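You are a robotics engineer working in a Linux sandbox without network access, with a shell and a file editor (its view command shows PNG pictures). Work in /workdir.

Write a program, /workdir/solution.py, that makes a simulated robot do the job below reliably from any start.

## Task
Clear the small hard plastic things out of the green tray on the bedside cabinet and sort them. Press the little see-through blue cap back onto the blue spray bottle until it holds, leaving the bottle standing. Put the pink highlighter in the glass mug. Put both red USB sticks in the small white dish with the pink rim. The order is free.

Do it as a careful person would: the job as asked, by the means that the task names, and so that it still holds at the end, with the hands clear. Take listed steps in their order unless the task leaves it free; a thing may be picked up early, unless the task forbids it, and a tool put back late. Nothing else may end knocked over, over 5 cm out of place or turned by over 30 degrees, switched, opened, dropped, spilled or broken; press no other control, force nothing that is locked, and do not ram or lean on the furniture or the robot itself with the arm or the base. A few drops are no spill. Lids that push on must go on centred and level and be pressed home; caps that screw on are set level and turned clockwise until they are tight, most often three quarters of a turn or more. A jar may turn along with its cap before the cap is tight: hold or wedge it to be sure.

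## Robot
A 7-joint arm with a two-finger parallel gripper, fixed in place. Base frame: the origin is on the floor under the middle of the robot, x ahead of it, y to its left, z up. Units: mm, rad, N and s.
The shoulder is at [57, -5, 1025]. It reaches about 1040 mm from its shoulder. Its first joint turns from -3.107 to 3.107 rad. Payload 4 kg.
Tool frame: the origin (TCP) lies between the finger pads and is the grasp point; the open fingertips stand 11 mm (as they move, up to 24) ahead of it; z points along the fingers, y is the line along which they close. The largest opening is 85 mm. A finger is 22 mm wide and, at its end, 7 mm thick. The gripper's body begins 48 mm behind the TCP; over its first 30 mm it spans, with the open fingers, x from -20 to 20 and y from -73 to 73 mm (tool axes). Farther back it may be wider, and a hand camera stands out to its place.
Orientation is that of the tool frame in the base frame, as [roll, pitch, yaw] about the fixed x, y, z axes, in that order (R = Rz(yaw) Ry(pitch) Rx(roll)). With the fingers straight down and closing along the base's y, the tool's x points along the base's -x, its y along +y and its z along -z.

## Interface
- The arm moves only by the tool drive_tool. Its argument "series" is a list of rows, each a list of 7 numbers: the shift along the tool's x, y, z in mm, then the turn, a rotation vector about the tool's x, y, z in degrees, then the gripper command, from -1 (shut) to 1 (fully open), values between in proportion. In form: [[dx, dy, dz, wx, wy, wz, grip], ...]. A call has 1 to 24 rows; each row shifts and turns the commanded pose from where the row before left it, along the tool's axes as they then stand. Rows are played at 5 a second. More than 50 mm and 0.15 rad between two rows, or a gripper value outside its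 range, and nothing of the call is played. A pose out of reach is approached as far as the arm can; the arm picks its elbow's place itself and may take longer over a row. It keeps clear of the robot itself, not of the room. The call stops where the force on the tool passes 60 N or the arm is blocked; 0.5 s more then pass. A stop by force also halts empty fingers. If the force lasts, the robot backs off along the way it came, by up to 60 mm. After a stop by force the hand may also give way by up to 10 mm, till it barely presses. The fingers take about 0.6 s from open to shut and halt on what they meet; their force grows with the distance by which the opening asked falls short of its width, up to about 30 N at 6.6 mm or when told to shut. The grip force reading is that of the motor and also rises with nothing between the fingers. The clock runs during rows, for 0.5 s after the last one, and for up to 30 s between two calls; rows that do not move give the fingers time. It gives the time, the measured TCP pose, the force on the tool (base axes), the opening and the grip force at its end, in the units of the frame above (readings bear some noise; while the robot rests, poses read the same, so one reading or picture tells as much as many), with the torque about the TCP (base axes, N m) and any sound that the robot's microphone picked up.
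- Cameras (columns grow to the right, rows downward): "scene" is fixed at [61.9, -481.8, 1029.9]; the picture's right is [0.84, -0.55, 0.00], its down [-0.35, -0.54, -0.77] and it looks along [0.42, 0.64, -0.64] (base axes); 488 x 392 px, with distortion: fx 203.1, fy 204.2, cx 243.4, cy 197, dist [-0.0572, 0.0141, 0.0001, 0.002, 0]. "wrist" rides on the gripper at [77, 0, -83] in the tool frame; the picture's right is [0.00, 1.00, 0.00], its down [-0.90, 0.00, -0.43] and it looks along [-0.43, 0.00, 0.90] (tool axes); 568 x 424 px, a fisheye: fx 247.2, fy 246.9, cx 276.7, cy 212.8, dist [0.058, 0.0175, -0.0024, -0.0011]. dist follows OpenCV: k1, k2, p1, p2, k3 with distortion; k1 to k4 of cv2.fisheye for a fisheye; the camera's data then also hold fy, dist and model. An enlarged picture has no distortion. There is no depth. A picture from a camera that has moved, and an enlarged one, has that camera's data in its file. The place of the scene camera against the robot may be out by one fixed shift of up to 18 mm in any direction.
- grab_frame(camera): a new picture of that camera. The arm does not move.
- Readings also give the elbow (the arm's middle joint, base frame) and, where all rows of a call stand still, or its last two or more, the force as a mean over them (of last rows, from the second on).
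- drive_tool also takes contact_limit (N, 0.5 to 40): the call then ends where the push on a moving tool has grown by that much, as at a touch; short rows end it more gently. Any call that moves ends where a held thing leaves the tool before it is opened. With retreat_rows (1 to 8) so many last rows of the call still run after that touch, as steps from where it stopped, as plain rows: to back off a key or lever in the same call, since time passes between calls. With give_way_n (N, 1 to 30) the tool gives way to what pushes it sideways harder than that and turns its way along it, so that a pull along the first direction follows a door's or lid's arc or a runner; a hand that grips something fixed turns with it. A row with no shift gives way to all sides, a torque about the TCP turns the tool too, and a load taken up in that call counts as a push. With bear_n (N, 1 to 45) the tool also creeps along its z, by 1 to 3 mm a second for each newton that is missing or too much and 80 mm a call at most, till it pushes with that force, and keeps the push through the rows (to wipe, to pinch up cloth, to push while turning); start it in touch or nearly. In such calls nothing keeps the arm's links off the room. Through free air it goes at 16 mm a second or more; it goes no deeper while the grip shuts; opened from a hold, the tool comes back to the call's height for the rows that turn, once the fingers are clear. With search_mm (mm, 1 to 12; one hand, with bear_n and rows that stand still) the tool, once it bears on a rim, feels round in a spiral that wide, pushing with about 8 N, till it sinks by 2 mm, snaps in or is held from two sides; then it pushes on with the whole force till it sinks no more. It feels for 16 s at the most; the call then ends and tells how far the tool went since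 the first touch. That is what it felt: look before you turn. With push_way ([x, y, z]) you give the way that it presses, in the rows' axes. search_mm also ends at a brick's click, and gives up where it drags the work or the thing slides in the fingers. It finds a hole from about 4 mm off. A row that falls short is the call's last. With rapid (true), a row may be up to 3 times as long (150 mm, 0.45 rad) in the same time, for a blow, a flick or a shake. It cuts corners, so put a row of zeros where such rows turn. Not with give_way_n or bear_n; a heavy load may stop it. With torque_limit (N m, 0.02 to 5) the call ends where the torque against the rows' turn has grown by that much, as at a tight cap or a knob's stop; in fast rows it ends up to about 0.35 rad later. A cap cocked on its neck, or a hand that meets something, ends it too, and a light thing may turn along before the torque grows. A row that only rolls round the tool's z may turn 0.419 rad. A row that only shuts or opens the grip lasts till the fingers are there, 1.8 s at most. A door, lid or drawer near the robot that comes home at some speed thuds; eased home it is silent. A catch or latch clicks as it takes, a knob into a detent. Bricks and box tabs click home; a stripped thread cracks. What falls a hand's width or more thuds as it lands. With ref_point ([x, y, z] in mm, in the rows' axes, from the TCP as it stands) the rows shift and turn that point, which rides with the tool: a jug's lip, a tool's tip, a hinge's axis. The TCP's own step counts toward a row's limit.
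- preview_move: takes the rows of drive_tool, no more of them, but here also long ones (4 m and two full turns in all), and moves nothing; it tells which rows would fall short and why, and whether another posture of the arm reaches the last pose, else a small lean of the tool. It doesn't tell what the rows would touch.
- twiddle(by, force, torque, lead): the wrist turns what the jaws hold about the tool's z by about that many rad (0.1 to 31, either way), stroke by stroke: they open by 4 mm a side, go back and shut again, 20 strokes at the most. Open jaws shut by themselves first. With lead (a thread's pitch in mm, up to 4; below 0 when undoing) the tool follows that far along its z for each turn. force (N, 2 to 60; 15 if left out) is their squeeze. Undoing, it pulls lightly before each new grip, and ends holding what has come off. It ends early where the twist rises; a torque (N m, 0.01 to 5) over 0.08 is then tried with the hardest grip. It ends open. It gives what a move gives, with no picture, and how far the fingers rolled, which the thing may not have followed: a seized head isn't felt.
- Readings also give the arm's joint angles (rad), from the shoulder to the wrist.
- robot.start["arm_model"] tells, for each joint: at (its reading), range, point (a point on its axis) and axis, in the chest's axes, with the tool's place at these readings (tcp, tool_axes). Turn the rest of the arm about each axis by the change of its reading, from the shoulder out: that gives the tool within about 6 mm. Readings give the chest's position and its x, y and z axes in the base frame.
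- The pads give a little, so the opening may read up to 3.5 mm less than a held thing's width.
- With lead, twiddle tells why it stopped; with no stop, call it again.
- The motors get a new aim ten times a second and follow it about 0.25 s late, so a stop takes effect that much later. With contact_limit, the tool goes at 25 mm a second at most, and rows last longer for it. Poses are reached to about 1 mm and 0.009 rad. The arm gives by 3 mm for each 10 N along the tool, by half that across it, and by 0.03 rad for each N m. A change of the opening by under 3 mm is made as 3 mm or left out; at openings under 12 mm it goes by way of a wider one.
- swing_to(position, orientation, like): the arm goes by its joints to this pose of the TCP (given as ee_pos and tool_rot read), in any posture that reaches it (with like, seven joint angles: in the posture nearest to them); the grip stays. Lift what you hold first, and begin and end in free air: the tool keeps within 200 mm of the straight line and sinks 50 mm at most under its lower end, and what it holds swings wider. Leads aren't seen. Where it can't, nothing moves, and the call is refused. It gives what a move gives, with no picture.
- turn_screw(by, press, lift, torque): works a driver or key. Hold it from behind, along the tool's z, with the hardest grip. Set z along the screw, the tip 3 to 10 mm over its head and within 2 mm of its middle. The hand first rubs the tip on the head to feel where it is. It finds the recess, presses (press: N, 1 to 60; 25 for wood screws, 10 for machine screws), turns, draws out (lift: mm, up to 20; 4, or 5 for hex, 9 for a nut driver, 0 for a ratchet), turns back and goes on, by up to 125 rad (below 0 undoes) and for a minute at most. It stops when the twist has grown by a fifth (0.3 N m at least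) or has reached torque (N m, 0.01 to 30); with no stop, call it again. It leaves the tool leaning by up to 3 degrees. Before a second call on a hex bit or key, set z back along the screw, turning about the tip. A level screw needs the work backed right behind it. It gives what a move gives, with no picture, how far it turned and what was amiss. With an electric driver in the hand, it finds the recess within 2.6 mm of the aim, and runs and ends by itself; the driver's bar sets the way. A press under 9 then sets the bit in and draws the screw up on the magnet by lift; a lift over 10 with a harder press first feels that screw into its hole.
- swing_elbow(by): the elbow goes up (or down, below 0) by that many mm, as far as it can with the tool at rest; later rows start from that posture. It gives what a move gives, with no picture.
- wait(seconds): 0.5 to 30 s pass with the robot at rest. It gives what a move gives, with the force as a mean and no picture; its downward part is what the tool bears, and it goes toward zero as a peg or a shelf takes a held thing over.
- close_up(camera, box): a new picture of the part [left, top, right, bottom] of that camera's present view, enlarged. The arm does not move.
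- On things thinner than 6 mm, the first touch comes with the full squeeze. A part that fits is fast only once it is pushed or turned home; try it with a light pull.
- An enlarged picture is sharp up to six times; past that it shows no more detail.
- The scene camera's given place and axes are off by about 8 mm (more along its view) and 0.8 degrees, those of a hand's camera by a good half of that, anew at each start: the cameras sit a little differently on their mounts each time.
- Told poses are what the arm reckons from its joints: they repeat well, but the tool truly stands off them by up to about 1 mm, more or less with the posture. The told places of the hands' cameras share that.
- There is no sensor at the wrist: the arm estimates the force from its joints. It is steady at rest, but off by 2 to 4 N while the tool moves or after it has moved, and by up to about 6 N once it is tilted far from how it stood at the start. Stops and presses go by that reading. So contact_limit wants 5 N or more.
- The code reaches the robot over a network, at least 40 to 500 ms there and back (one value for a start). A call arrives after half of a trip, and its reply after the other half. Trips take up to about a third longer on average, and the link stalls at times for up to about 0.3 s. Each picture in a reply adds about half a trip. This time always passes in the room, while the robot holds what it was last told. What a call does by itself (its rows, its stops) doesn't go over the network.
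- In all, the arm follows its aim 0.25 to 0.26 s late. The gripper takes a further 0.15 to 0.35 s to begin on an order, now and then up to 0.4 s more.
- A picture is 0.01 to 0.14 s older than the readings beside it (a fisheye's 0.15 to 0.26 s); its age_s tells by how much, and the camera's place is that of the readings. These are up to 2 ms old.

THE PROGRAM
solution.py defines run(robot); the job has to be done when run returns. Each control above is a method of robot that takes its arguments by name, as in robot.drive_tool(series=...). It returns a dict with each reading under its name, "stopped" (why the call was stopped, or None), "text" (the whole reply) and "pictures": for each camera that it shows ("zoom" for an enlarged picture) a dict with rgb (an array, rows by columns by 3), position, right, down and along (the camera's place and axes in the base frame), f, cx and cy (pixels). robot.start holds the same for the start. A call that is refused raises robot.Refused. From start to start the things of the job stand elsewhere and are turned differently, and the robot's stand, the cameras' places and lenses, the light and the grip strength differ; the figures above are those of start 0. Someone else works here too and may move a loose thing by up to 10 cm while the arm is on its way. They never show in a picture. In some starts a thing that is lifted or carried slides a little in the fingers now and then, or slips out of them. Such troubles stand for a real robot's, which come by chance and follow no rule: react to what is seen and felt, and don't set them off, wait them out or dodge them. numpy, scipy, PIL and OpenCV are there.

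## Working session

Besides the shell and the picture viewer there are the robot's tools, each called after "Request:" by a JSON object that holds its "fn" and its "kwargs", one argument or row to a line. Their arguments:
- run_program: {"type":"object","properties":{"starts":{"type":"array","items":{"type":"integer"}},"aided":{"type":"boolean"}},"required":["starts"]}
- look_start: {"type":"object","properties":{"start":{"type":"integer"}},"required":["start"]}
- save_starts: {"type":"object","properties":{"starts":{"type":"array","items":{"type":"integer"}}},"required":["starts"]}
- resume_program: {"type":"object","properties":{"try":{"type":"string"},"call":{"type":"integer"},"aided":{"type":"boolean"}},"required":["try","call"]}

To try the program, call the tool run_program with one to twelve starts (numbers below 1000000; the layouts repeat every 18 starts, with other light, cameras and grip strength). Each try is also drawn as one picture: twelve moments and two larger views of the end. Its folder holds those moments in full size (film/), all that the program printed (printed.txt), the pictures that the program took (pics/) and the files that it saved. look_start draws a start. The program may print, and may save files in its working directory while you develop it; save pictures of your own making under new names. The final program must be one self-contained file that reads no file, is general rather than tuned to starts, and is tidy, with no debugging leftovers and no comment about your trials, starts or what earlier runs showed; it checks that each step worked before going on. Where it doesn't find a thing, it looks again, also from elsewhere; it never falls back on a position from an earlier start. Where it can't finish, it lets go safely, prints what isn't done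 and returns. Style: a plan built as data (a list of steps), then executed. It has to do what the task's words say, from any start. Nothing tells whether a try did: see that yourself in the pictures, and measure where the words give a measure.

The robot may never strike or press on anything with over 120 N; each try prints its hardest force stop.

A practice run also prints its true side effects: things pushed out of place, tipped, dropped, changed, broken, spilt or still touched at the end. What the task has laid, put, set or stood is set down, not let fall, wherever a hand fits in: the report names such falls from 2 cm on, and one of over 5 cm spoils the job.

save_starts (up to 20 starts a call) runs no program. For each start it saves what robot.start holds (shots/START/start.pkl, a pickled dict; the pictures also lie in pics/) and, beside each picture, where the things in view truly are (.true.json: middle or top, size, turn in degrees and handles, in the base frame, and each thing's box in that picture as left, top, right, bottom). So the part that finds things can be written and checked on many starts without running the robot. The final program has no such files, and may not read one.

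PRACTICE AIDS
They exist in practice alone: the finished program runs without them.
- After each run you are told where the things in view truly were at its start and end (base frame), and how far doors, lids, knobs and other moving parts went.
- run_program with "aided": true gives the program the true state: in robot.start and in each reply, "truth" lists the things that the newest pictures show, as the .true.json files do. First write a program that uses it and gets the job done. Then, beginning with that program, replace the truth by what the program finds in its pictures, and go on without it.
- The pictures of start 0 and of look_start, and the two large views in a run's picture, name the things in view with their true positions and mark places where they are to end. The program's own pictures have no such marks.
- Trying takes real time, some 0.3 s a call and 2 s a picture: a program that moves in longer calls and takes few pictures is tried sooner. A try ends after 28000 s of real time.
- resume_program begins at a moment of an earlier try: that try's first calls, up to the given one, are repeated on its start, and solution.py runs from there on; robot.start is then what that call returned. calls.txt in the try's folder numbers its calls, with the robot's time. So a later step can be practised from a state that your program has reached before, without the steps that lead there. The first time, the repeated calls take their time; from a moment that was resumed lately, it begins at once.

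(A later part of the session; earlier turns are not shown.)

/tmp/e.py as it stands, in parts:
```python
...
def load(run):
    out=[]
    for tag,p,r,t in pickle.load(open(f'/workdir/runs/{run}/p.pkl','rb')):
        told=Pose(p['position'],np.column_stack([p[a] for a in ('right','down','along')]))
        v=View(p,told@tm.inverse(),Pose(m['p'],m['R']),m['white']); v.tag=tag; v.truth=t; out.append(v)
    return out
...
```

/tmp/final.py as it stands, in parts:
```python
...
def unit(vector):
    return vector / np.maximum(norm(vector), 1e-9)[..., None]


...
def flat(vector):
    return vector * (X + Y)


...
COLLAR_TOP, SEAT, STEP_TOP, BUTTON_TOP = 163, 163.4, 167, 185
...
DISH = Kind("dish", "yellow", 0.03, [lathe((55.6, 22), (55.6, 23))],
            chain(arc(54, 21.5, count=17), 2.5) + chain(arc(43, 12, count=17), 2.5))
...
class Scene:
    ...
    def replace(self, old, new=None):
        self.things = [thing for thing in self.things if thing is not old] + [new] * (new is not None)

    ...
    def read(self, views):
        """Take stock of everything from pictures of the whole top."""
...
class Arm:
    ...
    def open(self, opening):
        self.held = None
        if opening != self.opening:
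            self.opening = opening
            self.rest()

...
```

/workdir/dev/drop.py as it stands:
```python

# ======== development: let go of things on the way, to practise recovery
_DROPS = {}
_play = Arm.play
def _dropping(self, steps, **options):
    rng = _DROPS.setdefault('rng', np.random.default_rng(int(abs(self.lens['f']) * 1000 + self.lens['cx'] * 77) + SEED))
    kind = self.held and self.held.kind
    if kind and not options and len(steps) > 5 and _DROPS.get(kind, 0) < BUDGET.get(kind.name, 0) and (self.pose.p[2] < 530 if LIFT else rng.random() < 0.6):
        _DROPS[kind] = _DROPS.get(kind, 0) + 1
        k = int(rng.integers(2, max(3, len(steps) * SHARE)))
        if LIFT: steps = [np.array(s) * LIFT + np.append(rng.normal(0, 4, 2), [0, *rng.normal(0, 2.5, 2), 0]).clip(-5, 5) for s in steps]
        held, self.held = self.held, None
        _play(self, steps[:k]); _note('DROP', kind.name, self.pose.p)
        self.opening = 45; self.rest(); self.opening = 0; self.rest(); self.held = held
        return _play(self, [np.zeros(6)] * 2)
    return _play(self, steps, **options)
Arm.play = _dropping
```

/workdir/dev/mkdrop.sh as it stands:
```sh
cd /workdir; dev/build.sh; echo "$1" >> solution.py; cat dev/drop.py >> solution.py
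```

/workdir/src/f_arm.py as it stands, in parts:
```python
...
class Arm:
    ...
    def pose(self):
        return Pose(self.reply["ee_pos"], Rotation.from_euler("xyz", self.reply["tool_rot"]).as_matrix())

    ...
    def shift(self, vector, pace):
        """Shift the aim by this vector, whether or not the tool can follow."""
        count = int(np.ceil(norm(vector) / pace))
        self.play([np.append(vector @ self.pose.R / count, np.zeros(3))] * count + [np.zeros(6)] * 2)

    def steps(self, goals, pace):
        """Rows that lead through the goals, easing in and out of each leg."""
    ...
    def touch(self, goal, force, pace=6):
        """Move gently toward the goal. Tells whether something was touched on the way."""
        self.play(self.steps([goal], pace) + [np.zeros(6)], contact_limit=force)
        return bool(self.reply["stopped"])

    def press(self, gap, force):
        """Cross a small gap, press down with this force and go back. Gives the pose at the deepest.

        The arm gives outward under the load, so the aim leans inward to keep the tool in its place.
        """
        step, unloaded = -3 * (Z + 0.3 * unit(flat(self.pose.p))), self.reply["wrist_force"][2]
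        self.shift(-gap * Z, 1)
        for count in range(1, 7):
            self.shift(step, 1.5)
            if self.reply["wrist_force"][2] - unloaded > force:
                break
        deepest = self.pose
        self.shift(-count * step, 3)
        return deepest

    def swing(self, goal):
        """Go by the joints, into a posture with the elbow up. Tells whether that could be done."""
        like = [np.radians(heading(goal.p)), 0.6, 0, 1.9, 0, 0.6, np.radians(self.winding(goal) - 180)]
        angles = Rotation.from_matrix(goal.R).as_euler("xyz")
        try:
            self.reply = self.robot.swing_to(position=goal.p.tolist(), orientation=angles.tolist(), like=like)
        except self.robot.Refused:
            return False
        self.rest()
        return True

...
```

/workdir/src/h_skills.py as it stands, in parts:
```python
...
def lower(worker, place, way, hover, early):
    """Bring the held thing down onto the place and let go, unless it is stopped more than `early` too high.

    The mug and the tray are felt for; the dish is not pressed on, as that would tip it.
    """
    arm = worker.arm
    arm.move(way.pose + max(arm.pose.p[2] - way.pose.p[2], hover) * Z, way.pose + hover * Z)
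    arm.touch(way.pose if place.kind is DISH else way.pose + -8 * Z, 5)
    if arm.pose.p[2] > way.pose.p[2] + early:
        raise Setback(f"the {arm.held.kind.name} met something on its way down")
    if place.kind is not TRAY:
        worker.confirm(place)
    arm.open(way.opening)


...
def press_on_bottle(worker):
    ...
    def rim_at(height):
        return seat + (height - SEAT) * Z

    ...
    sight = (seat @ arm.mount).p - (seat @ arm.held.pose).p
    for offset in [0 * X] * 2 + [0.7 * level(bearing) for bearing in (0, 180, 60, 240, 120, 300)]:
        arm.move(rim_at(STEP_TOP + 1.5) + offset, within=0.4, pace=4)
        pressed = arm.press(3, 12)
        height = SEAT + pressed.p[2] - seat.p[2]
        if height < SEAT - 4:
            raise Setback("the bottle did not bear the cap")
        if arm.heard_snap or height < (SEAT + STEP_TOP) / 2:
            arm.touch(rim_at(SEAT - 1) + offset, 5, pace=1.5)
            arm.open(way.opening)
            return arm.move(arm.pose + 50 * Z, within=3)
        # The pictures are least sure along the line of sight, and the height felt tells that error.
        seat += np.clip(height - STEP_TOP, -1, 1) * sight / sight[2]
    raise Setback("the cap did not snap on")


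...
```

```bash
cd /workdir && for s in 21 27 30 31 32 33; do echo == $s; sed -n '/DROP/,$p' runs/023_start$s/notes.txt | grep -E "DROP|inspect cap|choose (cap|tray)|hold|press|SETB" | cut -c1-200; done; grep -B8 -A8 "met something" runs/023_start31/notes.txt | cut -c1-200 | head -30
```

```text
== 21
[137] DROP cap [ 756.1 -117.9  576.9]
[140] SETBACK in move the cap slipped out of the fingers
[140] SETBACK pick the cap slipped out of the fingers
[147] choose cap [ 753.4 -130.8  507.7] yaw 135 tilt -15 open 44 gap 12.6
[154] inspect cap (array([ 757. , -133.6,  475.2]), array([ 0. ,  1.4, -0.8]), 'yaw 145.7', [-0.0, -0.0, 1.0], ['0.93', '0.89'])
[154] choose cap [ 752.6 -129.1  507. ] yaw 135 tilt -15 open 44 gap 14.0
[160] hold cap [ 2.7 -0.1 32.2] slant 15.3 [-0.   1.4 -0.6] 23.2
[167] hold cap [ 1.7  0.  27.9] slant 8.2 [-0.4  0.6 -1.3] 23.2
[183] press [707.3 278.7 660. ] True [([707.7, 279.3, 668.4], 1.9), ([707.6, 279.0, 664.7], 1.4), ([707.3, 278.7, 663.4], 4.0), ([706.6, 278.8, 661.3], 5.0), ([706.9, 278.7, 661.1], 8.4), ([707.1, 278
== 27
[116] DROP cap [ 790.5 -155.3  578.3]
[119] SETBACK in move the cap slipped out of the fingers
[119] SETBACK pick the cap slipped out of the fingers
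[126] choose cap [ 788.1 -170.4  508.1] yaw 135 tilt -15 open 44 gap 10.5
[133] inspect cap (array([ 791.6, -172.2,  474.5]), array([-1.4,  0.8, -1.5]), 'yaw 153.7', [0.0, -0.0, 1.0], ['0.88', '0.52'])
[133] choose cap [ 787.2 -167.8  506.3] yaw 135 tilt -15 open 44 gap 12.4
[139] hold cap [ 1.4 -0.1 30.5] slant 15.2 [-0.2  1.1  0.1] 23.2
[147] hold cap [ 1.3 -0.  30.7] slant 15.2 [ 0.1  0.1 -0.5] 23.2
[158] press [551.6 162.3 668.7] True [([550.8, 163.1, 672.9], -0.8), ([551.4, 162.2, 670.5], -1.2), ([551.4, 163.0, 671.5], -2.0), ([551.3, 162.1, 671.5], -2.1), ([550.6, 162.8, 670.5], -0.7), ([551.1
== 30
[118] DROP cap [ 684.2 -120.8  578.7]
[121] SETBACK in move the cap slipped out of the fingers
[121] SETBACK pick the cap slipped out of the fingers
[128] choose cap [ 686.7 -120.5  507.9] yaw 135 tilt -15 open 44 gap 16.3
[135] inspect cap (array([ 691.2, -122.5,  474.8]), array([-0.8, -0.5, -1.2]), 'yaw 118.2', [0.0, 0.0, 1.0], ['0.92', '0.86'])
[135] choose cap [ 686.7 -118.   506.6] yaw 135 tilt -15 open 44 gap 17.8
[142] hold cap [ 1.9  0.  30.7] slant 15.0 [-0.8 -0.4 -0.7] 23.2
[150] hold cap [ 1.5  0.  30. ] slant 11.5 [ 0.3 -0.6 -0.5] 23.2
[160] press [635.9 276.  665. ] True [([635.6, 276.1, 698.2], -0.2), ([636.1, 276.2, 671.9], -0.8), ([635.6, 275.9, 670.1], -0.7), ([636.5, 276.0, 668.3], 1.5), ([636.1, 275.7, 668.2], 4.5), ([636.3, 
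== 31
[129] DROP cap [721.9 -82.9 577.7]
[132] SETBACK in move the cap slipped out of the fingers
[132] SETBACK pick the cap slipped out of the fingers
[139] choose cap [725.1 -83.8 509. ] yaw 150 tilt -15 open 44 gap 7.8
[146] inspect cap (array([731.4, -88.7, 474.7]), array([ 1.4, -0.7, -1.3]), 'yaw 153.5', [-0.0, 0.0, 1.0], ['0.88', '0.90'])
[146] choose cap [726.  -85.6 506.5] yaw 150 tilt -15 open 44 gap 5.2
[152] hold cap [ 2.9 -0.  30. ] slant 16.1 [ 0.1  0.  -0.1] 23.4
[160] hold cap [ 2.9  0.1 30. ] slant 16.1 [-0.4 -0.4  0.5] 23.4
[173] press [672.6 312.5 669.1] False [([671.7, 312.0, 669.9], 1.9), ([670.7, 311.4, 669.9], 1.5), ([670.1, 312.3, 669.8], 1.4), ([671.5, 312.1, 670.9], 0.1), ([672.2, 312.5, 669.3], 4.1), ([671.9, 31
[183] press [670.8 311.4 665.4] True [([670.1, 311.7, 669.8], 0.7), ([671.2, 312.1, 670.9], -0.1), ([669.9, 310.8, 670.0], 1.8), ([671.1, 311.3, 669.3], 5.2), ([671.5, 311.0, 669.1], 8.6), ([672.0, 31
== 32
[118] DROP cap [720.4 -84.1 578.1]
[121] SETBACK in move the cap slipped out of the fingers
[121] SETBACK pick the cap slipped out of the fingers
[128] choose cap [719.  -90.2 506.5] yaw 150 tilt -15 open 44 gap 9.0
[135] inspect cap (array([724.5, -90.2, 476.5]), array([-0.5,  0.8,  0.5]), 'yaw 117.3', [-0.0, -0.0, 1.0], ['0.88', '0.88'])
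[135] choose cap [719.1 -87.1 508.3] yaw 150 tilt -15 open 44 gap 11.7
[141] hold cap [ 1.2 -0.  33.1] slant 15.2 [-0.1  0.1 -0.1] 23.6
[148] hold cap [ 2.7  0.  32.8] slant 14.6 [ 0.2  0.6 -0.5] 23.1
[160] press [672.1 311.9 671.2] False [([671.1, 311.9, 700.9], -0.3), ([671.1, 311.2, 674.2], 0.4), ([670.7, 312.0, 672.2], 1.1), ([671.1, 311.7, 672.6], 0.0), ([671.1, 311.4, 671.4], 3.0), ([671.1, 3
[168] press [671.2 311.7 667.6] True [([671.3, 311.8, 671.2], 3.8), ([670.5, 311.3, 671.6], 1.0), ([670.6, 311.8, 672.5], 0.6), ([671.3, 311.9, 671.0], 2.9), ([670.9, 311.6, 668.8], 4.0), ([671.3, 311
== 33
[125] DROP cap [ 684.9 -119.1  579.3]
[128] SETBACK in move the cap slipped out of the fingers
[128] SETBACK pick the cap slipped out of the fingers
[135] choose cap [ 686.7 -129.8  509.3] yaw 135 tilt -15 open 44 gap 7.9
[142] inspect cap (array([ 690.7, -136.5,  476.2]), array([ 0.7, -0.5,  0.2]), 'yaw 113.9', [-0.0, -0.0, 1.0], ['0.88', '0.87'])
[142] choose cap [ 686.2 -132.   508. ] yaw 135 tilt -15 open 44 gap 6.3
[148] hold cap [ 3.  -0.1 31.7] slant 14.5 [-0.6  0.   0.5] 23.2
[155] hold cap [ 1.9  0.  31.6] slant 11.2 [-0.1  0.1 -0.4] 23.2
[168] press [636.7 276.9 670.2] False [([636.5, 276.7, 674.3], 0.8), ([636.2, 277.7, 671.6], 0.6), ([636.7, 277.0, 672.7], 0.5), ([636.3, 277.7, 671.5], -0.5), ([636.9, 277.0, 672.6], -1.0), ([636.9, 
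[177] press [637.2 277.4 670.1] False [([636.1, 277.3, 670.5], 1.8), ([636.9, 277.3, 671.4], 0.1), ([636.5, 278.1, 671.7], -0.4), ([636.4, 276.8, 671.9], -0.7), ([636.8, 277.2, 670.4], 2.9), ([636.8, 
[184] press [638.  278.  670.4] False [([637.2, 277.4, 670.1], 13.5), ([636.4, 276.8, 670.4], 1.8), ([637.3, 277.6, 670.4], 1.1), ([637.2, 277.6, 671.4], 0.3), ([638.1, 277.8, 670.6], 5.0), ([638.0, 2
[194] press [635.7 277.4 666.9] True [([636.2, 277.3, 671.5], 0.6), ([635.2, 278.2, 671.6], 0.0), ([636.0, 277.2, 672.1], 0.3), ([636.6, 277.7, 670.7], 3.4), ([636.2, 277.4, 668.0], 5.0), ([636.3, 277
[25] choose highlighter [622.3  10.6 506.8] yaw -45 tilt 35 open 31 gap 6.5
[28] confirm highlighter True 0.97 [-0.1 -0.3  0.5] off: ['0.13', '0.32', '0.17', '0.14', '0.32', '0.00']
[32] hold highlighter [30.8  0.5 49.2] slant 56.1 [ 0.5 -0.3  0.3] 16.1
[32] choose mug [712.8 231.  596.5] yaw 225 tilt -41 open 30 gap 40.7
[37] inspect mug (array([712.7, 232.8, 474. ]), array([-0.5, -0.4,  2. ]), 'yaw -0.0', [-0.0, -0.0, 1.0], ['0.83', '0.75'])
[38] hold highlighter [30.8 -0.5 49.2] slant 56.3 [-0.5 -0.9 -1.1] 16.1
[38] choose mug [709.3 230.3 597.2] yaw 225 tilt -41 open 30 gap 40.0
[40]     drive_tool {'contact_limit': 5} stopped in row 19: the force on the tool chan [] [709.5 229.8 625.8] [-0.9  0.2 -1. ] 16.1
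[40] SETBACK stand_in_mug the highlighter met something on its way down
[42] choose mug [709.3 230.3 597.2] yaw 225 tilt -41 open 30 gap 40.0
[46] inspect mug (array([713.1, 232.3, 474.2]), array([-0.1, -0.9,  2.2]), 'yaw -0.0', [-0.0, -0.0, 1.0], ['0.79', '0.86'])
[47] hold highlighter [30.7 -0.3 49.2] slant 56.7 [-0.1 -0.1 -0.5] 16.1
[47] choose mug [709.5 229.3 597.3] yaw 225 tilt -42 open 30 gap 41.0
[50]     drive_tool {'contact_limit': 5} stopped in row 4: the force on the tool chang [] [710.7 230.5 595. ] [2.5 0.9 1.1] 15.7
[51] confirm mug True 0.56 [-1.1 -0.6 -0.2] off: ['0.23', '0.27', '0.25', '0.24', '0.27', '0.31']
[58] read top 473.2 True 0 spra[-0.6 -2.1  1.7] dish[ 1.1 -0.1  1.2] mug[1.4 0.8 1.2] tray[0.8 1.5 1.7] USB [ 1.  -0.7  1.5] USB [ 2.  -0.4  1.5] cap[0.5 0.3 1.2]
[58] choose USB stick [682.5  -4.9 504.5] yaw 135 tilt 12 open 31 gap 8.9
```

```bash
cd /workdir && sed -n '/^\[160\]/,$p' runs/023_start21/notes.txt | cut -c1-330; python3 - <<'E'
import pickle,numpy as np
np.set_printoptions(precision=1,suppress=True,linewidth=200)
L=pickle.load(open('/workdir/runs/023_start21/log.pkl','rb'))
for l in L:
    if l['tag']=='move' and 160<l['n']<190: print(l['n'],l['name'],len(l['kw'].get('series',[])),l['kw'].get('contact_limit'),np.array(l['r']['ee_pos']),np.array(l['r']['wrist_force']),l['r']['gripper_width'],l['r']['stopped'], [ (t['name'][:9],t['centre']) for t in l['r'].get('truth') or [] if 'spray' in t['name']])
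    if l['tag']=='pic' and 160<l['n']<190: print(l['n'],'pic',[ (t['name'],t['centre']) for t in l['truth'] or [] if 'spray' in t['name']])
E
```

```text
[160] hold cap [ 2.7 -0.1 32.2] slant 15.3 [-0.   1.4 -0.6] 23.2
[160] choose spray bottle [706.  276.6 667.1] yaw 225 tilt -15 open 40 gap 31.1
[166] inspect spray bottle (array([709.3, 280.4, 472.1]), array([-0.7,  0.4,  0.6]), 'yaw 0.0', [0.0, -0.0, 1.0], ['0.91', '0.60'])
[167] hold cap [ 1.7  0.  27.9] slant 8.2 [-0.4  0.6 -1.3] 23.2
[167] choose spray bottle [707.6 278.8 663.3] yaw 225 tilt -8 open 40 gap 20.1
[170] confirm spray bottle True 0.83 [-0.4 -0.6  0.1] off: ['0.02', '0.18', '0.00', '0.04', '0.20', '0.00']
[181]     drive_tool {} None ['heard: snap'] [707.2 278.7 660. ] [-0.6 -1.6 12.1] 23.2
[183] press [707.3 278.7 660. ] True [([707.7, 279.3, 668.4], 1.9), ([707.6, 279.0, 664.7], 1.4), ([707.3, 278.7, 663.4], 4.0), ([706.6, 278.8, 661.3], 5.0), ([706.9, 278.7, 661.1], 8.4), ([707.1, 278.6, 660.8], 10.6), ([707.2, 278.7, 660.0], 12.1), ([707.3, 278.7, 660.0], 15.5), ([707.8, 279.3, 665.3], -0.4)]
[191] read top 472.0 True 2 spra[-1.3  0.5  0.5] dish[ 0.3 -1.1 -0. ] mug[-0.4  0.5 -0. ] tray[0.8 0.6 0.5] USB [-0.1  0.3 -2.7] USB [ 0.3 -1.2  0.3]
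[191] choose spray bottle [712.7 283.5 669. ] yaw 225 tilt -15 open 85 gap 23.7
[195] inspect spray bottle (array([713.1, 283.3, 471.4]), array([-0.9,  0.3, -0.1]), 'yaw -0.0', [0.0, -0.0, 1.0], ['0.83', '0.72'])
[195] cap on bottle True []
161 drive_tool 24 None [731.5  10.1 741.2] [-0.3  1.  -0.4] 23.2 None [('blue spra', [710.0, 280.0, 555.0]), ('spray cap', [731.0, 7.0, 722.0]), ('blue spra', [710.0, 280.0, 650.0])]
162 drive_tool 24 None [701.7 209.3 741.5] [-0.2 -0.6  1.3] 23.2 None [('blue spra', [710.0, 280.0, 555.0]), ('spray cap', [703.0, 211.0, 726.0]), ('blue spra', [710.0, 280.0, 650.0])]
163 drive_tool 13 None [687.8 293.9 711.2] [1.2 0.3 0.6] 23.2 None [('blue spra', [710.0, 280.0, 555.0]), ('spray cap', [691.0, 296.0, 696.0]), ('blue spra', [710.0, 280.0, 650.0])]
164 pic [('blue spray bottle', [710.0, 280.0, 555.0]), ('spray cap', [691.0, 296.0, 696.0]), ('blue spray button', [710.0, 280.0, 650.0])]
165 drive_tool 7 None [723.8 259.6 711.1] [-0.1  0.3 -0.5] 23.2 None [('blue spra', [710.0, 280.0, 555.0]), ('spray cap', [727.0, 262.0, 698.0]), ('blue spra', [710.0, 280.0, 650.0])]
166 pic [('blue spray bottle', [710.0, 280.0, 555.0]), ('spray cap', [727.0, 262.0, 697.0]), ('blue spray button', [710.0, 280.0, 650.0])]
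167 pic [('blue spray bottle', [710.0, 280.0, 555.0]), ('spray cap', [727.0, 262.0, 698.0]), ('blue spray button', [710.0, 280.0, 650.0])]
168 drive_tool 4 None [707.  278.2 696.4] [-2.  -1.6  2.1] 23.2 None [('blue spra', [710.0, 280.0, 555.0]), ('spray cap', [709.0, 279.0, 685.0]), ('blue spra', [710.0, 280.0, 650.0])]
169 drive_tool 3 None [708.2 278.8 697. ] [-1.  -0.7  0.1] 23.2 None [('blue spra', [710.0, 280.0, 555.0]), ('spray cap', [710.0, 279.0, 685.0]), ('blue spra', [710.0, 280.0, 650.0])]
170 pic [('blue spray bottle', [710.0, 280.0, 555.0]), ('spray cap', [710.0, 279.0, 685.0]), ('blue spray button', [710.0, 280.0, 650.0])]
171 drive_tool 22 5 [708.1 278.7 670.2] [0.1 1.8 1.1] 23.2 None [('blue spra', [710.0, 280.0, 555.0]), ('spray cap', [710.0, 279.0, 659.0]), ('blue spra', [710.0, 280.0, 650.0])]
172 drive_tool 3 None [706.9 278.6 668.1] [0.5 1.6 0.7] 23.2 None [('blue spra', [710.0, 280.0, 556.0]), ('spray cap', [709.0, 279.0, 657.0]), ('blue spra', [710.0, 280.0, 650.0])]
173 drive_tool 3 None [708.5 278.8 668.3] [-0.4  0.2  1.6] 23.2 None [('blue spra', [710.0, 280.0, 555.0]), ('spray cap', [710.0, 279.0, 657.0]), ('blue spra', [710.0, 280.0, 650.0])]
174 drive_tool 3 None [707.2 278.8 668.9] [0.4 0.7 1.5] 23.2 None [('blue spra', [710.0, 280.0, 555.0]), ('spray cap', [709.0, 279.0, 657.0]), ('blue spra', [710.0, 280.0, 650.0])]
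175 drive_tool 3 None [707.7 279.3 668.4] [-1.6 -0.6  1.9] 23.2 None [('blue spra', [710.0, 280.0, 555.0]), ('spray cap', [710.0, 280.0, 657.0]), ('blue spra', [710.0, 280.0, 650.0])]
176 drive_tool 5 None [707.6 279.  664.7] [-0.6 -0.7  1.4] 23.2 None [('blue spra', [710.0, 280.0, 555.0]), ('spray cap', [709.0, 280.0, 653.0]), ('blue spra', [710.0, 280.0, 650.0])]
177 drive_tool 5 None [707.3 278.7 663.4] [-1.9 -0.3  4. ] 23.2 None [('blue spra', [710.0, 280.0, 556.0]), ('spray cap', [709.0, 279.0, 652.0]), ('blue spra', [710.0, 280.0, 650.0])]
178 drive_tool 5 None [706.6 278.8 661.3] [-1.1 -0.4  5. ] 23.2 None [('blue spra', [709.0, 280.0, 556.0]), ('spray cap', [708.0, 279.0, 650.0]), ('blue spra', [709.0, 280.0, 650.0])]
179 drive_tool 5 None [706.9 278.7 661.1] [-1.2 -0.6  8.4] 23.2 None [('blue spra', [709.0, 280.0, 556.0]), ('spray cap', [709.0, 279.0, 650.0]), ('blue spra', [709.0, 280.0, 650.0])]
180 drive_tool 5 None [707.1 278.6 660.8] [-0.9 -0.3 10.6] 23.2 None [('blue spra', [710.0, 280.0, 556.0]), ('spray cap', [709.0, 279.0, 649.0]), ('blue spra', [709.0, 279.0, 650.0])]
181 drive_tool 5 None [707.2 278.7 660. ] [-0.6 -1.6 12.1] 23.2 None [('blue spra', [710.0, 280.0, 556.0]), ('spray cap', [709.0, 280.0, 649.0]), ('blue spra', [709.0, 280.0, 650.0])]
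182 drive_tool 5 None [707.3 278.7 660. ] [-0.9 -1.7 15.5] 23.2 None [('blue spra', [710.0, 280.0, 555.0]), ('spray cap', [709.0, 279.0, 649.0]), ('blue spra', [709.0, 280.0, 650.0])]
183 drive_tool 9 None [707.8 279.3 665.3] [-1.3 -0.7 -0.4] 23.2 None [('blue spra', [712.0, 282.0, 561.0]), ('spray cap', [710.0, 280.0, 654.0]), ('blue spra', [710.0, 280.0, 655.0])]
184 drive_tool 5 5 [707.8 279.  662. ] [-0.1 -0.5 -1. ] 23.2 None [('blue spra', [712.0, 281.0, 557.0]), ('spray cap', [710.0, 280.0, 651.0]), ('blue spra', [710.0, 280.0, 652.0])]
185 drive_tool 2 None [708.  278.8 663.2] [ 0.8 -1.5  0.1] 40.0 None [('blue spra', [713.0, 283.0, 556.0]), ('spray cap', [713.0, 282.0, 649.0]), ('blue spra', [713.0, 282.0, 650.0])]
186 drive_tool 4 None [708.3 278.5 712.4] [-0.4  0.1  1. ] 40.0 None [('blue spra', [714.0, 283.0, 555.0]), ('spray cap', [714.0, 283.0, 649.0]), ('blue spra', [714.0, 283.0, 650.0])]
187 drive_tool 12 None [656.3 119.1 792.6] [ 0.  -0.2  0.9] 40.0 None [('blue spra', [714.0, 283.0, 555.0]), ('spray cap', [714.0, 283.0, 649.0]), ('blue spra', [714.0, 283.0, 650.0])]
188 drive_tool 2 None [656.3 119.1 792.4] [-0.1 -0.2  0.9] 85.3 None [('blue spra', [714.0, 283.0, 555.0]), ('spray cap', [714.0, 283.0, 649.0]), ('blue spra', [714.0, 283.0, 650.0])]
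189 pic [('blue spray bottle', [714.0, 283.0, 555.0]), ('spray cap', [714.0, 283.0, 649.0]), ('blue spray button', [714.0, 283.0, 650.0])]
```

```bash
cd /workdir && python3 - <<'E'
p='src/f_arm.py'; s=open(p).read()
old=s[s.index('    def press(self'):s.index('    def swing(self')]
new='''    def press(self, gap, force):
        """Cross a small gap, press down with this force and ease off there. Gives the pose at the deepest.

        The arm gives outward under the load, so the aim leans inward to keep the tool in its place.
        """
        step, unloaded = -3 * (Z + 0.3 * unit(flat(self.pose.p))), self.reply["wrist_force"][2]
        aim = self.pose.p - gap * Z
        self.shift(-gap * Z, 1)
        for _ in range(6):
            self.shift(step, 1.5)
            aim += step
            if self.reply["wrist_force"][2] - unloaded > force:
                break
        deepest = self.pose
        self.shift(deepest.p - aim, 3)
        return deepest

'''
s=s.replace(old,new); open(p,'w').write(s)
p='src/h_skills.py'; s=open(p).read()
s=s.replace('''            arm.touch(rim_at(SEAT - 1) + offset, 5, pace=1.5)
''','')
s=s.replace("arm.touch(way.pose if place.kind is DISH else way.pose + -8 * Z, 5)","arm.touch(way.pose if place.kind is DISH else way.pose + -8 * Z, 6.5)")
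open(p,'w').write(s)
p='dev/drop.py'; s=open(p).read()
s=s.replace("        held, self.held = self.held, None\n","""        if TILT: steps = list(steps[:k]) + [np.append(np.zeros(3), TILT / 6 * np.array([rng.normal(0, .4), -1, 0]).clip(-.5 * np.array([1, 2, 1]), .5))] * 6 + [np.zeros(6)] * 2; k = 99
        held, self.held = self.held, None
""")
open(p,'w').write(s)
E
bash dev/mkdrop.sh "SEED=3; SHARE=0.9; LIFT=1.5; TILT=45; BUDGET={'cap':1}"
```

```text
1350 solution.py
```

Request:
{"fn": "run_program", "kwargs": {
  "starts": [21,27,34,35],
  "aided": true
}}

```text
start 21: the program ran to its end; ended at 678 s after 354 calls; force stops 0; side effects: none; picture: runs/024_start21/film.png
truly, at the start (base frame, mm): blue spray bottle middle [710.0, 280.0, 555.0], turned 55.0 degrees; highlighter middle [697.0, -60.0, 484.0], turned -45.0 degrees; glass mug middle [763.0, 211.0, 516.0], turned 45.0 degrees; usb stick middle [693.0, -99.0, 480.0], turned -45.0 degrees; trinket dish middle [528.0, 124.0, 484.0], turned 157.0 degrees; usb stick middle [720.0, -44.0, 480.0], turned -45.0 degrees; small tray middle [714.0, -78.0, 484.0], turned -45.0 degrees; spray cap middle [753.0, -117.0, 489.0], turned -45.0 degrees; blue spray button middle [710.0, 280.0, 650.0], slid to -0.0 (shut 0.0, open 5.0)
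truly, at the end (base frame, mm): blue spray bottle middle [710.0, 280.0, 555.0], turned 55.0 degrees; highlighter middle [761.0, 206.0, 536.0], turned -140.0 degrees; glass mug middle [763.0, 211.0, 516.0], turned 45.0 degrees; usb stick middle [538.0, 132.0, 486.0], turned -44.0 degrees; trinket dish middle [527.0, 124.0, 484.0], turned 157.0 degrees; usb stick middle [520.0, 110.0, 487.0], turned -33.0 degrees; spray cap middle [710.0, 280.0, 649.0], turned 4.0 degrees; blue spray button middle [710.0, 280.0, 650.0], slid to -0.0 (shut 0.0, open 5.0); lotion pump middle [673.0, 321.0, 613.0], slid to -0.0 (shut 0.0, open 6.0); lotion pump bottle middle [674.0, 320.0, 537.0], turned -115.0 degrees; bedside charger middle [629.0, 274.0, 485.0], turned -155.0 degrees; bedside wide usb plug middle [648.0, 233.0, 486.0], turned -155.0 degrees; hair tie crimp middle [843.0, 102.0, 532.0], turned -44.0 degrees; bedside charging cable middle [717.0, 90.0, 474.0]; hair tie middle [857.0, 88.0, 532.0]; wipes lid middle [878.0, 69.0, 528.0], turned to -0.0 degrees (shut 0.0, open 150.0)
truly, parts that move: blue spray button slides from 0 (shut) to 5 (open) mm: -0 at the start, -0 to -0 on the way, -0 at the end; lotion pump slides from 0 (shut) to 6 (open) mm: -0 at the start, -0 to -0 on the way, -0 at the end; clipper lever turns from 0 (shut) to 40 (open) degrees: -0 at the start, -0 to -0 on the way, -0 at the end; wipes lid turns from 0 (shut) to 150 (open) degrees: -0 at the start, -0 to -0 on the way, -0 at the end; upper inner bedside drawer slides from 0 (shut) to 226 (open) mm: 0 at the start, 0 to 0 on the way, 0 at the end
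Setback: the cap slipped out of the fingers.
Setback: the hand could not be lined up with the cap.
Setback: the hand could not be lined up with the cap.
Setback: the cap slipped out of the fingers.
All done.

start 27: the program ran to its end; ended at 454 s after 259 calls; force stops 0; side effects: blue spray/cap tipped; picture: runs/024_start27/film.png
truly, at the start (base frame, mm): blue spray bottle middle [556.0, 168.0, 555.0], turned -44.0 degrees; highlighter middle [732.0, -95.0, 484.0], turned -45.0 degrees; glass mug middle [798.0, 176.0, 516.0], turned 45.0 degrees; usb stick middle [728.0, -134.0, 480.0], turned -45.0 degrees; trinket dish middle [593.0, 7.0, 484.0], turned -153.0 degrees; usb stick middle [755.0, -79.0, 480.0], turned -45.0 degrees; blue spray button middle [556.0, 168.0, 650.0], slid to -0.0 (shut 0.0, open 5.0); small tray middle [750.0, -113.0, 484.0], turned -45.0 degrees; spray cap middle [788.0, -152.0, 489.0], turned -45.0 degrees; bedside charging cable middle [753.0, 55.0, 474.0]; bedside phone plug middle [822.0, -62.0, 475.0], turned 45.0 degrees; hair tie middle [893.0, 53.0, 532.0]; clipper lever middle [842.0, 16.0, 480.0], turned to -0.0 degrees (shut 0.0, open 40.0); nail clipper middle [843.0, 16.0, 476.0], turned -42.0 degrees; lotion pump middle [709.0, 285.0, 613.0], slid to -0.0 (shut 0.0, open 6.0); wipes lid middle [914.0, 34.0, 528.0], turned to -0.0 degrees (shut 0.0, open 150.0)
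truly, at the end (base frame, mm): blue spray bottle middle [556.0, 168.0, 555.0], turned -44.0 degrees; highlighter middle [795.0, 173.0, 536.0], turned -135.0 degrees; glass mug middle [798.0, 176.0, 516.0], turned 45.0 degrees; usb stick middle [604.0, 13.0, 484.0], turned -56.0 degrees; trinket dish middle [593.0, 7.0, 484.0], turned -152.0 degrees; usb stick middle [586.0, -1.0, 484.0], turned -41.0 degrees; blue spray button middle [556.0, 168.0, 650.0], slid to -0.0 (shut 0.0, open 5.0); lotion pump middle [709.0, 285.0, 613.0], slid to -0.0 (shut 0.0, open 6.0); bedside charger middle [664.0, 239.0, 485.0], turned -155.0 degrees; lotion pump bottle middle [709.0, 285.0, 537.0], turned -115.0 degrees; bedside wide usb plug middle [683.0, 197.0, 486.0], turned -155.0 degrees; bedside charging cable middle [753.0, 55.0, 474.0]; nail clipper middle [843.0, 16.0, 476.0], turned -42.0 degrees; clipper lever middle [842.0, 16.0, 480.0], turned to -0.0 degrees (shut 0.0, open 40.0); hair tie middle [893.0, 53.0, 532.0]; bedside socket switch middle [550.0, 457.0, 1046.0], turned to 5.0 degrees (shut -5.0, open 5.0)
truly, parts that move: blue spray button slides from 0 (shut) to 5 (open) mm: -0 at the start, -0 to -0 on the way, -0 at the end; clipper lever turns from 0 (shut) to 40 (open) degrees: -0 at the start, -0 to -0 on the way, -0 at the end; lotion pump slides from 0 (shut) to 6 (open) mm: -0 at the start, -0 to -0 on the way, -0 at the end; wipes lid turns from 0 (shut) to 150 (open) degrees: -0 at the start, -0 to -0 on the way, -0 at the end; upper inner bedside drawer slides from 0 (shut) to 226 (open) mm: 0 at the start, 0 to 0 on the way, 0 at the end; bedside socket switch turns from -5 (shut) to 5 (open) degrees: 5 at the start, 5 to 5 on the way, 5 at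 the end
Setback: the cap slipped out of the fingers.
Setback: the arm did not get where it was sent.
Setback: the arm did not get where it was sent.
Setback: the arm did not get where it was sent.
The cap lies too tight to be grasped and is slid aside.
Not achieved: the cap is fast on the standing bottle.

start 34: the program ran to its end; ended at 1339 s after 665 calls; force stops 0; side effects: none; picture: runs/024_start34/film.png
truly, at the start (base frame, mm): blue spray bottle middle [639.0, 280.0, 555.0], turned 55.0 degrees; highlighter middle [626.0, -60.0, 484.0], turned -45.0 degrees; glass mug middle [692.0, 211.0, 516.0], turned 45.0 degrees; usb stick middle [622.0, -99.0, 480.0], turned -45.0 degrees; trinket dish middle [483.0, 60.0, 484.0], turned -171.0 degrees; usb stick middle [649.0, -44.0, 480.0], turned -45.0 degrees; spray cap middle [682.0, -117.0, 489.0], turned -45.0 degrees; small tray middle [643.0, -78.0, 484.0], turned -45.0 degrees
truly, at the end (base frame, mm): blue spray bottle middle [638.0, 280.0, 555.0], turned 55.0 degrees; highlighter middle [688.0, 209.0, 536.0], turned -130.0 degrees; glass mug middle [692.0, 211.0, 516.0], turned 45.0 degrees; usb stick middle [472.0, 48.0, 487.0], turned -47.0 degrees; trinket dish middle [482.0, 60.0, 484.0], turned -171.0 degrees; usb stick middle [490.0, 69.0, 484.0], turned -44.0 degrees; spray cap middle [638.0, 280.0, 649.0], turned 14.0 degrees; blue spray button middle [638.0, 280.0, 650.0], slid to -0.0 (shut 0.0, open 5.0); lotion pump middle [602.0, 321.0, 613.0], slid to -0.0 (shut 0.0, open 6.0); lotion pump bottle middle [603.0, 320.0, 537.0], turned -115.0 degrees; bedside charger middle [558.0, 274.0, 485.0], turned -155.0 degrees; bedside wide usb plug middle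 [577.0, 233.0, 486.0], turned -155.0 degrees; hair tie crimp middle [772.0, 102.0, 532.0], turned -44.0 degrees; bedside charging cable middle [647.0, 90.0, 474.0]; hair tie middle [786.0, 88.0, 532.0]; wipes lid middle [808.0, 69.0, 528.0], turned to -0.0 degrees (shut 0.0, open 150.0)
truly, parts that move: blue spray button slides from 0 (shut) to 5 (open) mm: -0 at the start, -0 to -0 on the way, -0 at the end; lotion pump slides from 0 (shut) to 6 (open) mm: -0 at the start, -0 to -0 on the way, -0 at the end; clipper lever turns from 0 (shut) to 40 (open) degrees: -0 at the start, -0 to -0 on the way, -0 at the end; wipes lid turns from 0 (shut) to 150 (open) degrees: -0 at the start, -0 to -0 on the way, -0 at the end; upper inner bedside drawer slides from 0 (shut) to 226 (open) mm: 0 at the start, 0 to 0 on the way, 0 at the end
Setback: the cap slipped out of the fingers.
Setback: the hand could not be lined up with the cap.
Setback: the hand could not be lined up with the cap.
Setback: the hand could not be lined up with the cap.
Setback: the hand could not be lined up with the cap.
Setback: the hand could not be lined up with the cap.
Setback: the hand could not be lined up with the cap.
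Setback: the hand could not be lined up with the cap.
All done.

start 35: the program ran to its end; ended at 2067 s after 988 calls; force stops 0; side effects: blue spray/cap tipped; picture: runs/024_start35/film.png
truly, at the start (base frame, mm): blue spray bottle middle [674.0, 245.0, 555.0], turned 55.0 degrees; highlighter middle [661.0, -95.0, 484.0], turned -45.0 degrees; glass mug middle [735.0, 168.0, 516.0], turned -44.0 degrees; usb stick middle [658.0, -134.0, 480.0], turned -45.0 degrees; trinket dish middle [472.0, 94.0, 484.0], turned -7.0 degrees; usb stick middle [685.0, -79.0, 480.0], turned -45.0 degrees; blue spray button middle [674.0, 245.0, 650.0], slid to -0.0 (shut 0.0, open 5.0); lotion pump middle [638.0, 286.0, 613.0], slid to -0.0 (shut 0.0, open 6.0); lotion pump bottle middle [638.0, 285.0, 537.0], turned -115.0 degrees; bedside charger middle [593.0, 239.0, 485.0], turned -155.0 degrees; bedside wide usb plug middle [612.0, 198.0, 486.0], turned -155.0 degrees; bedside socket switch middle [479.0, 458.0, 1046.0], turned to 5.0 degrees (shut -5.0, open 5.0); bedside charging cable middle [682.0, 55.0, 474.0]; hair tie middle [822.0, 53.0, 532.0]; clipper lever middle [772.0, 16.0, 480.0], turned to -0.0 degrees (shut 0.0, open 40.0); nail clipper middle [772.0, 16.0, 476.0], turned -42.0 degrees
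truly, at the end (base frame, mm): blue spray bottle middle [674.0, 245.0, 555.0], turned 55.0 degrees; highlighter middle [734.0, 188.0, 536.0], turned -138.0 degrees; glass mug middle [735.0, 168.0, 516.0], turned -44.0 degrees; usb stick middle [467.0, 84.0, 484.0], turned -26.0 degrees; trinket dish middle [472.0, 95.0, 484.0], turned -5.0 degrees; usb stick middle [480.0, 102.0, 484.0], turned -42.0 degrees; hair tie middle [822.0, 53.0, 532.0]; wipes lid middle [843.0, 34.0, 528.0], turned to -0.0 degrees (shut 0.0, open 150.0); wet wipes pack middle [844.0, 35.0, 499.0], turned -43.0 degrees; blue spray button middle [674.0, 245.0, 650.0], slid to -0.0 (shut 0.0, open 5.0); clipper lever middle [772.0, 16.0, 480.0], turned to -0.0 degrees (shut 0.0, open 40.0); nail clipper middle [772.0, 16.0, 476.0], turned -42.0 degrees; bedside phone plug middle [751.0, -62.0, 475.0], turned 45.0 degrees; spray cap middle [711.0, -145.0, 488.0], turned -33.0 degrees; bedside charging cable middle [682.0, 55.0, 474.0]; small tray middle [679.0, -113.0, 484.0], turned -45.0 degrees
truly, parts that move: blue spray button slides from 0 (shut) to 5 (open) mm: -0 at the start, -0 to -0 on the way, -0 at the end; lotion pump slides from 0 (shut) to 6 (open) mm: -0 at the start, -0 to -0 on the way, -0 at the end; bedside socket switch turns from -5 (shut) to 5 (open) degrees: 5 at the start, 5 to 5 on the way, 5 at the end; clipper lever turns from 0 (shut) to 40 (open) degrees: -0 at the start, -0 to -0 on the way, -0 at the end; wipes lid turns from 0 (shut) to 150 (open) degrees: -0 at the start, -0 to -0 on the way, -0 at the end; upper inner bedside drawer slides from 0 (shut) to 226 (open) mm: 0 at the start, 0 to 0 on the way, 0 at the end
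Setback: the USB stick is no longer where it was.
Setback: the cap slipped out of the fingers.
Setback: the hand could not be lined up with the cap.
Setback: the hand could not be lined up with the cap.
Setback: the hand could not be lined up with the cap.
Setback: the hand could not be lined up with the cap.
Setback: the hand could not be lined up with the cap.
Setback: the hand could not be lined up with the cap.
Setback: the hand could not be lined up with the cap.
Setback: the hand could not be lined up with the cap.
Setback: the hand could not be lined up with the cap.
Setback: the hand could not be lined up with the cap.
Setback: the hand could not be lined up with the cap.
Not achieved: the cap is fast on the standing bottle.
```

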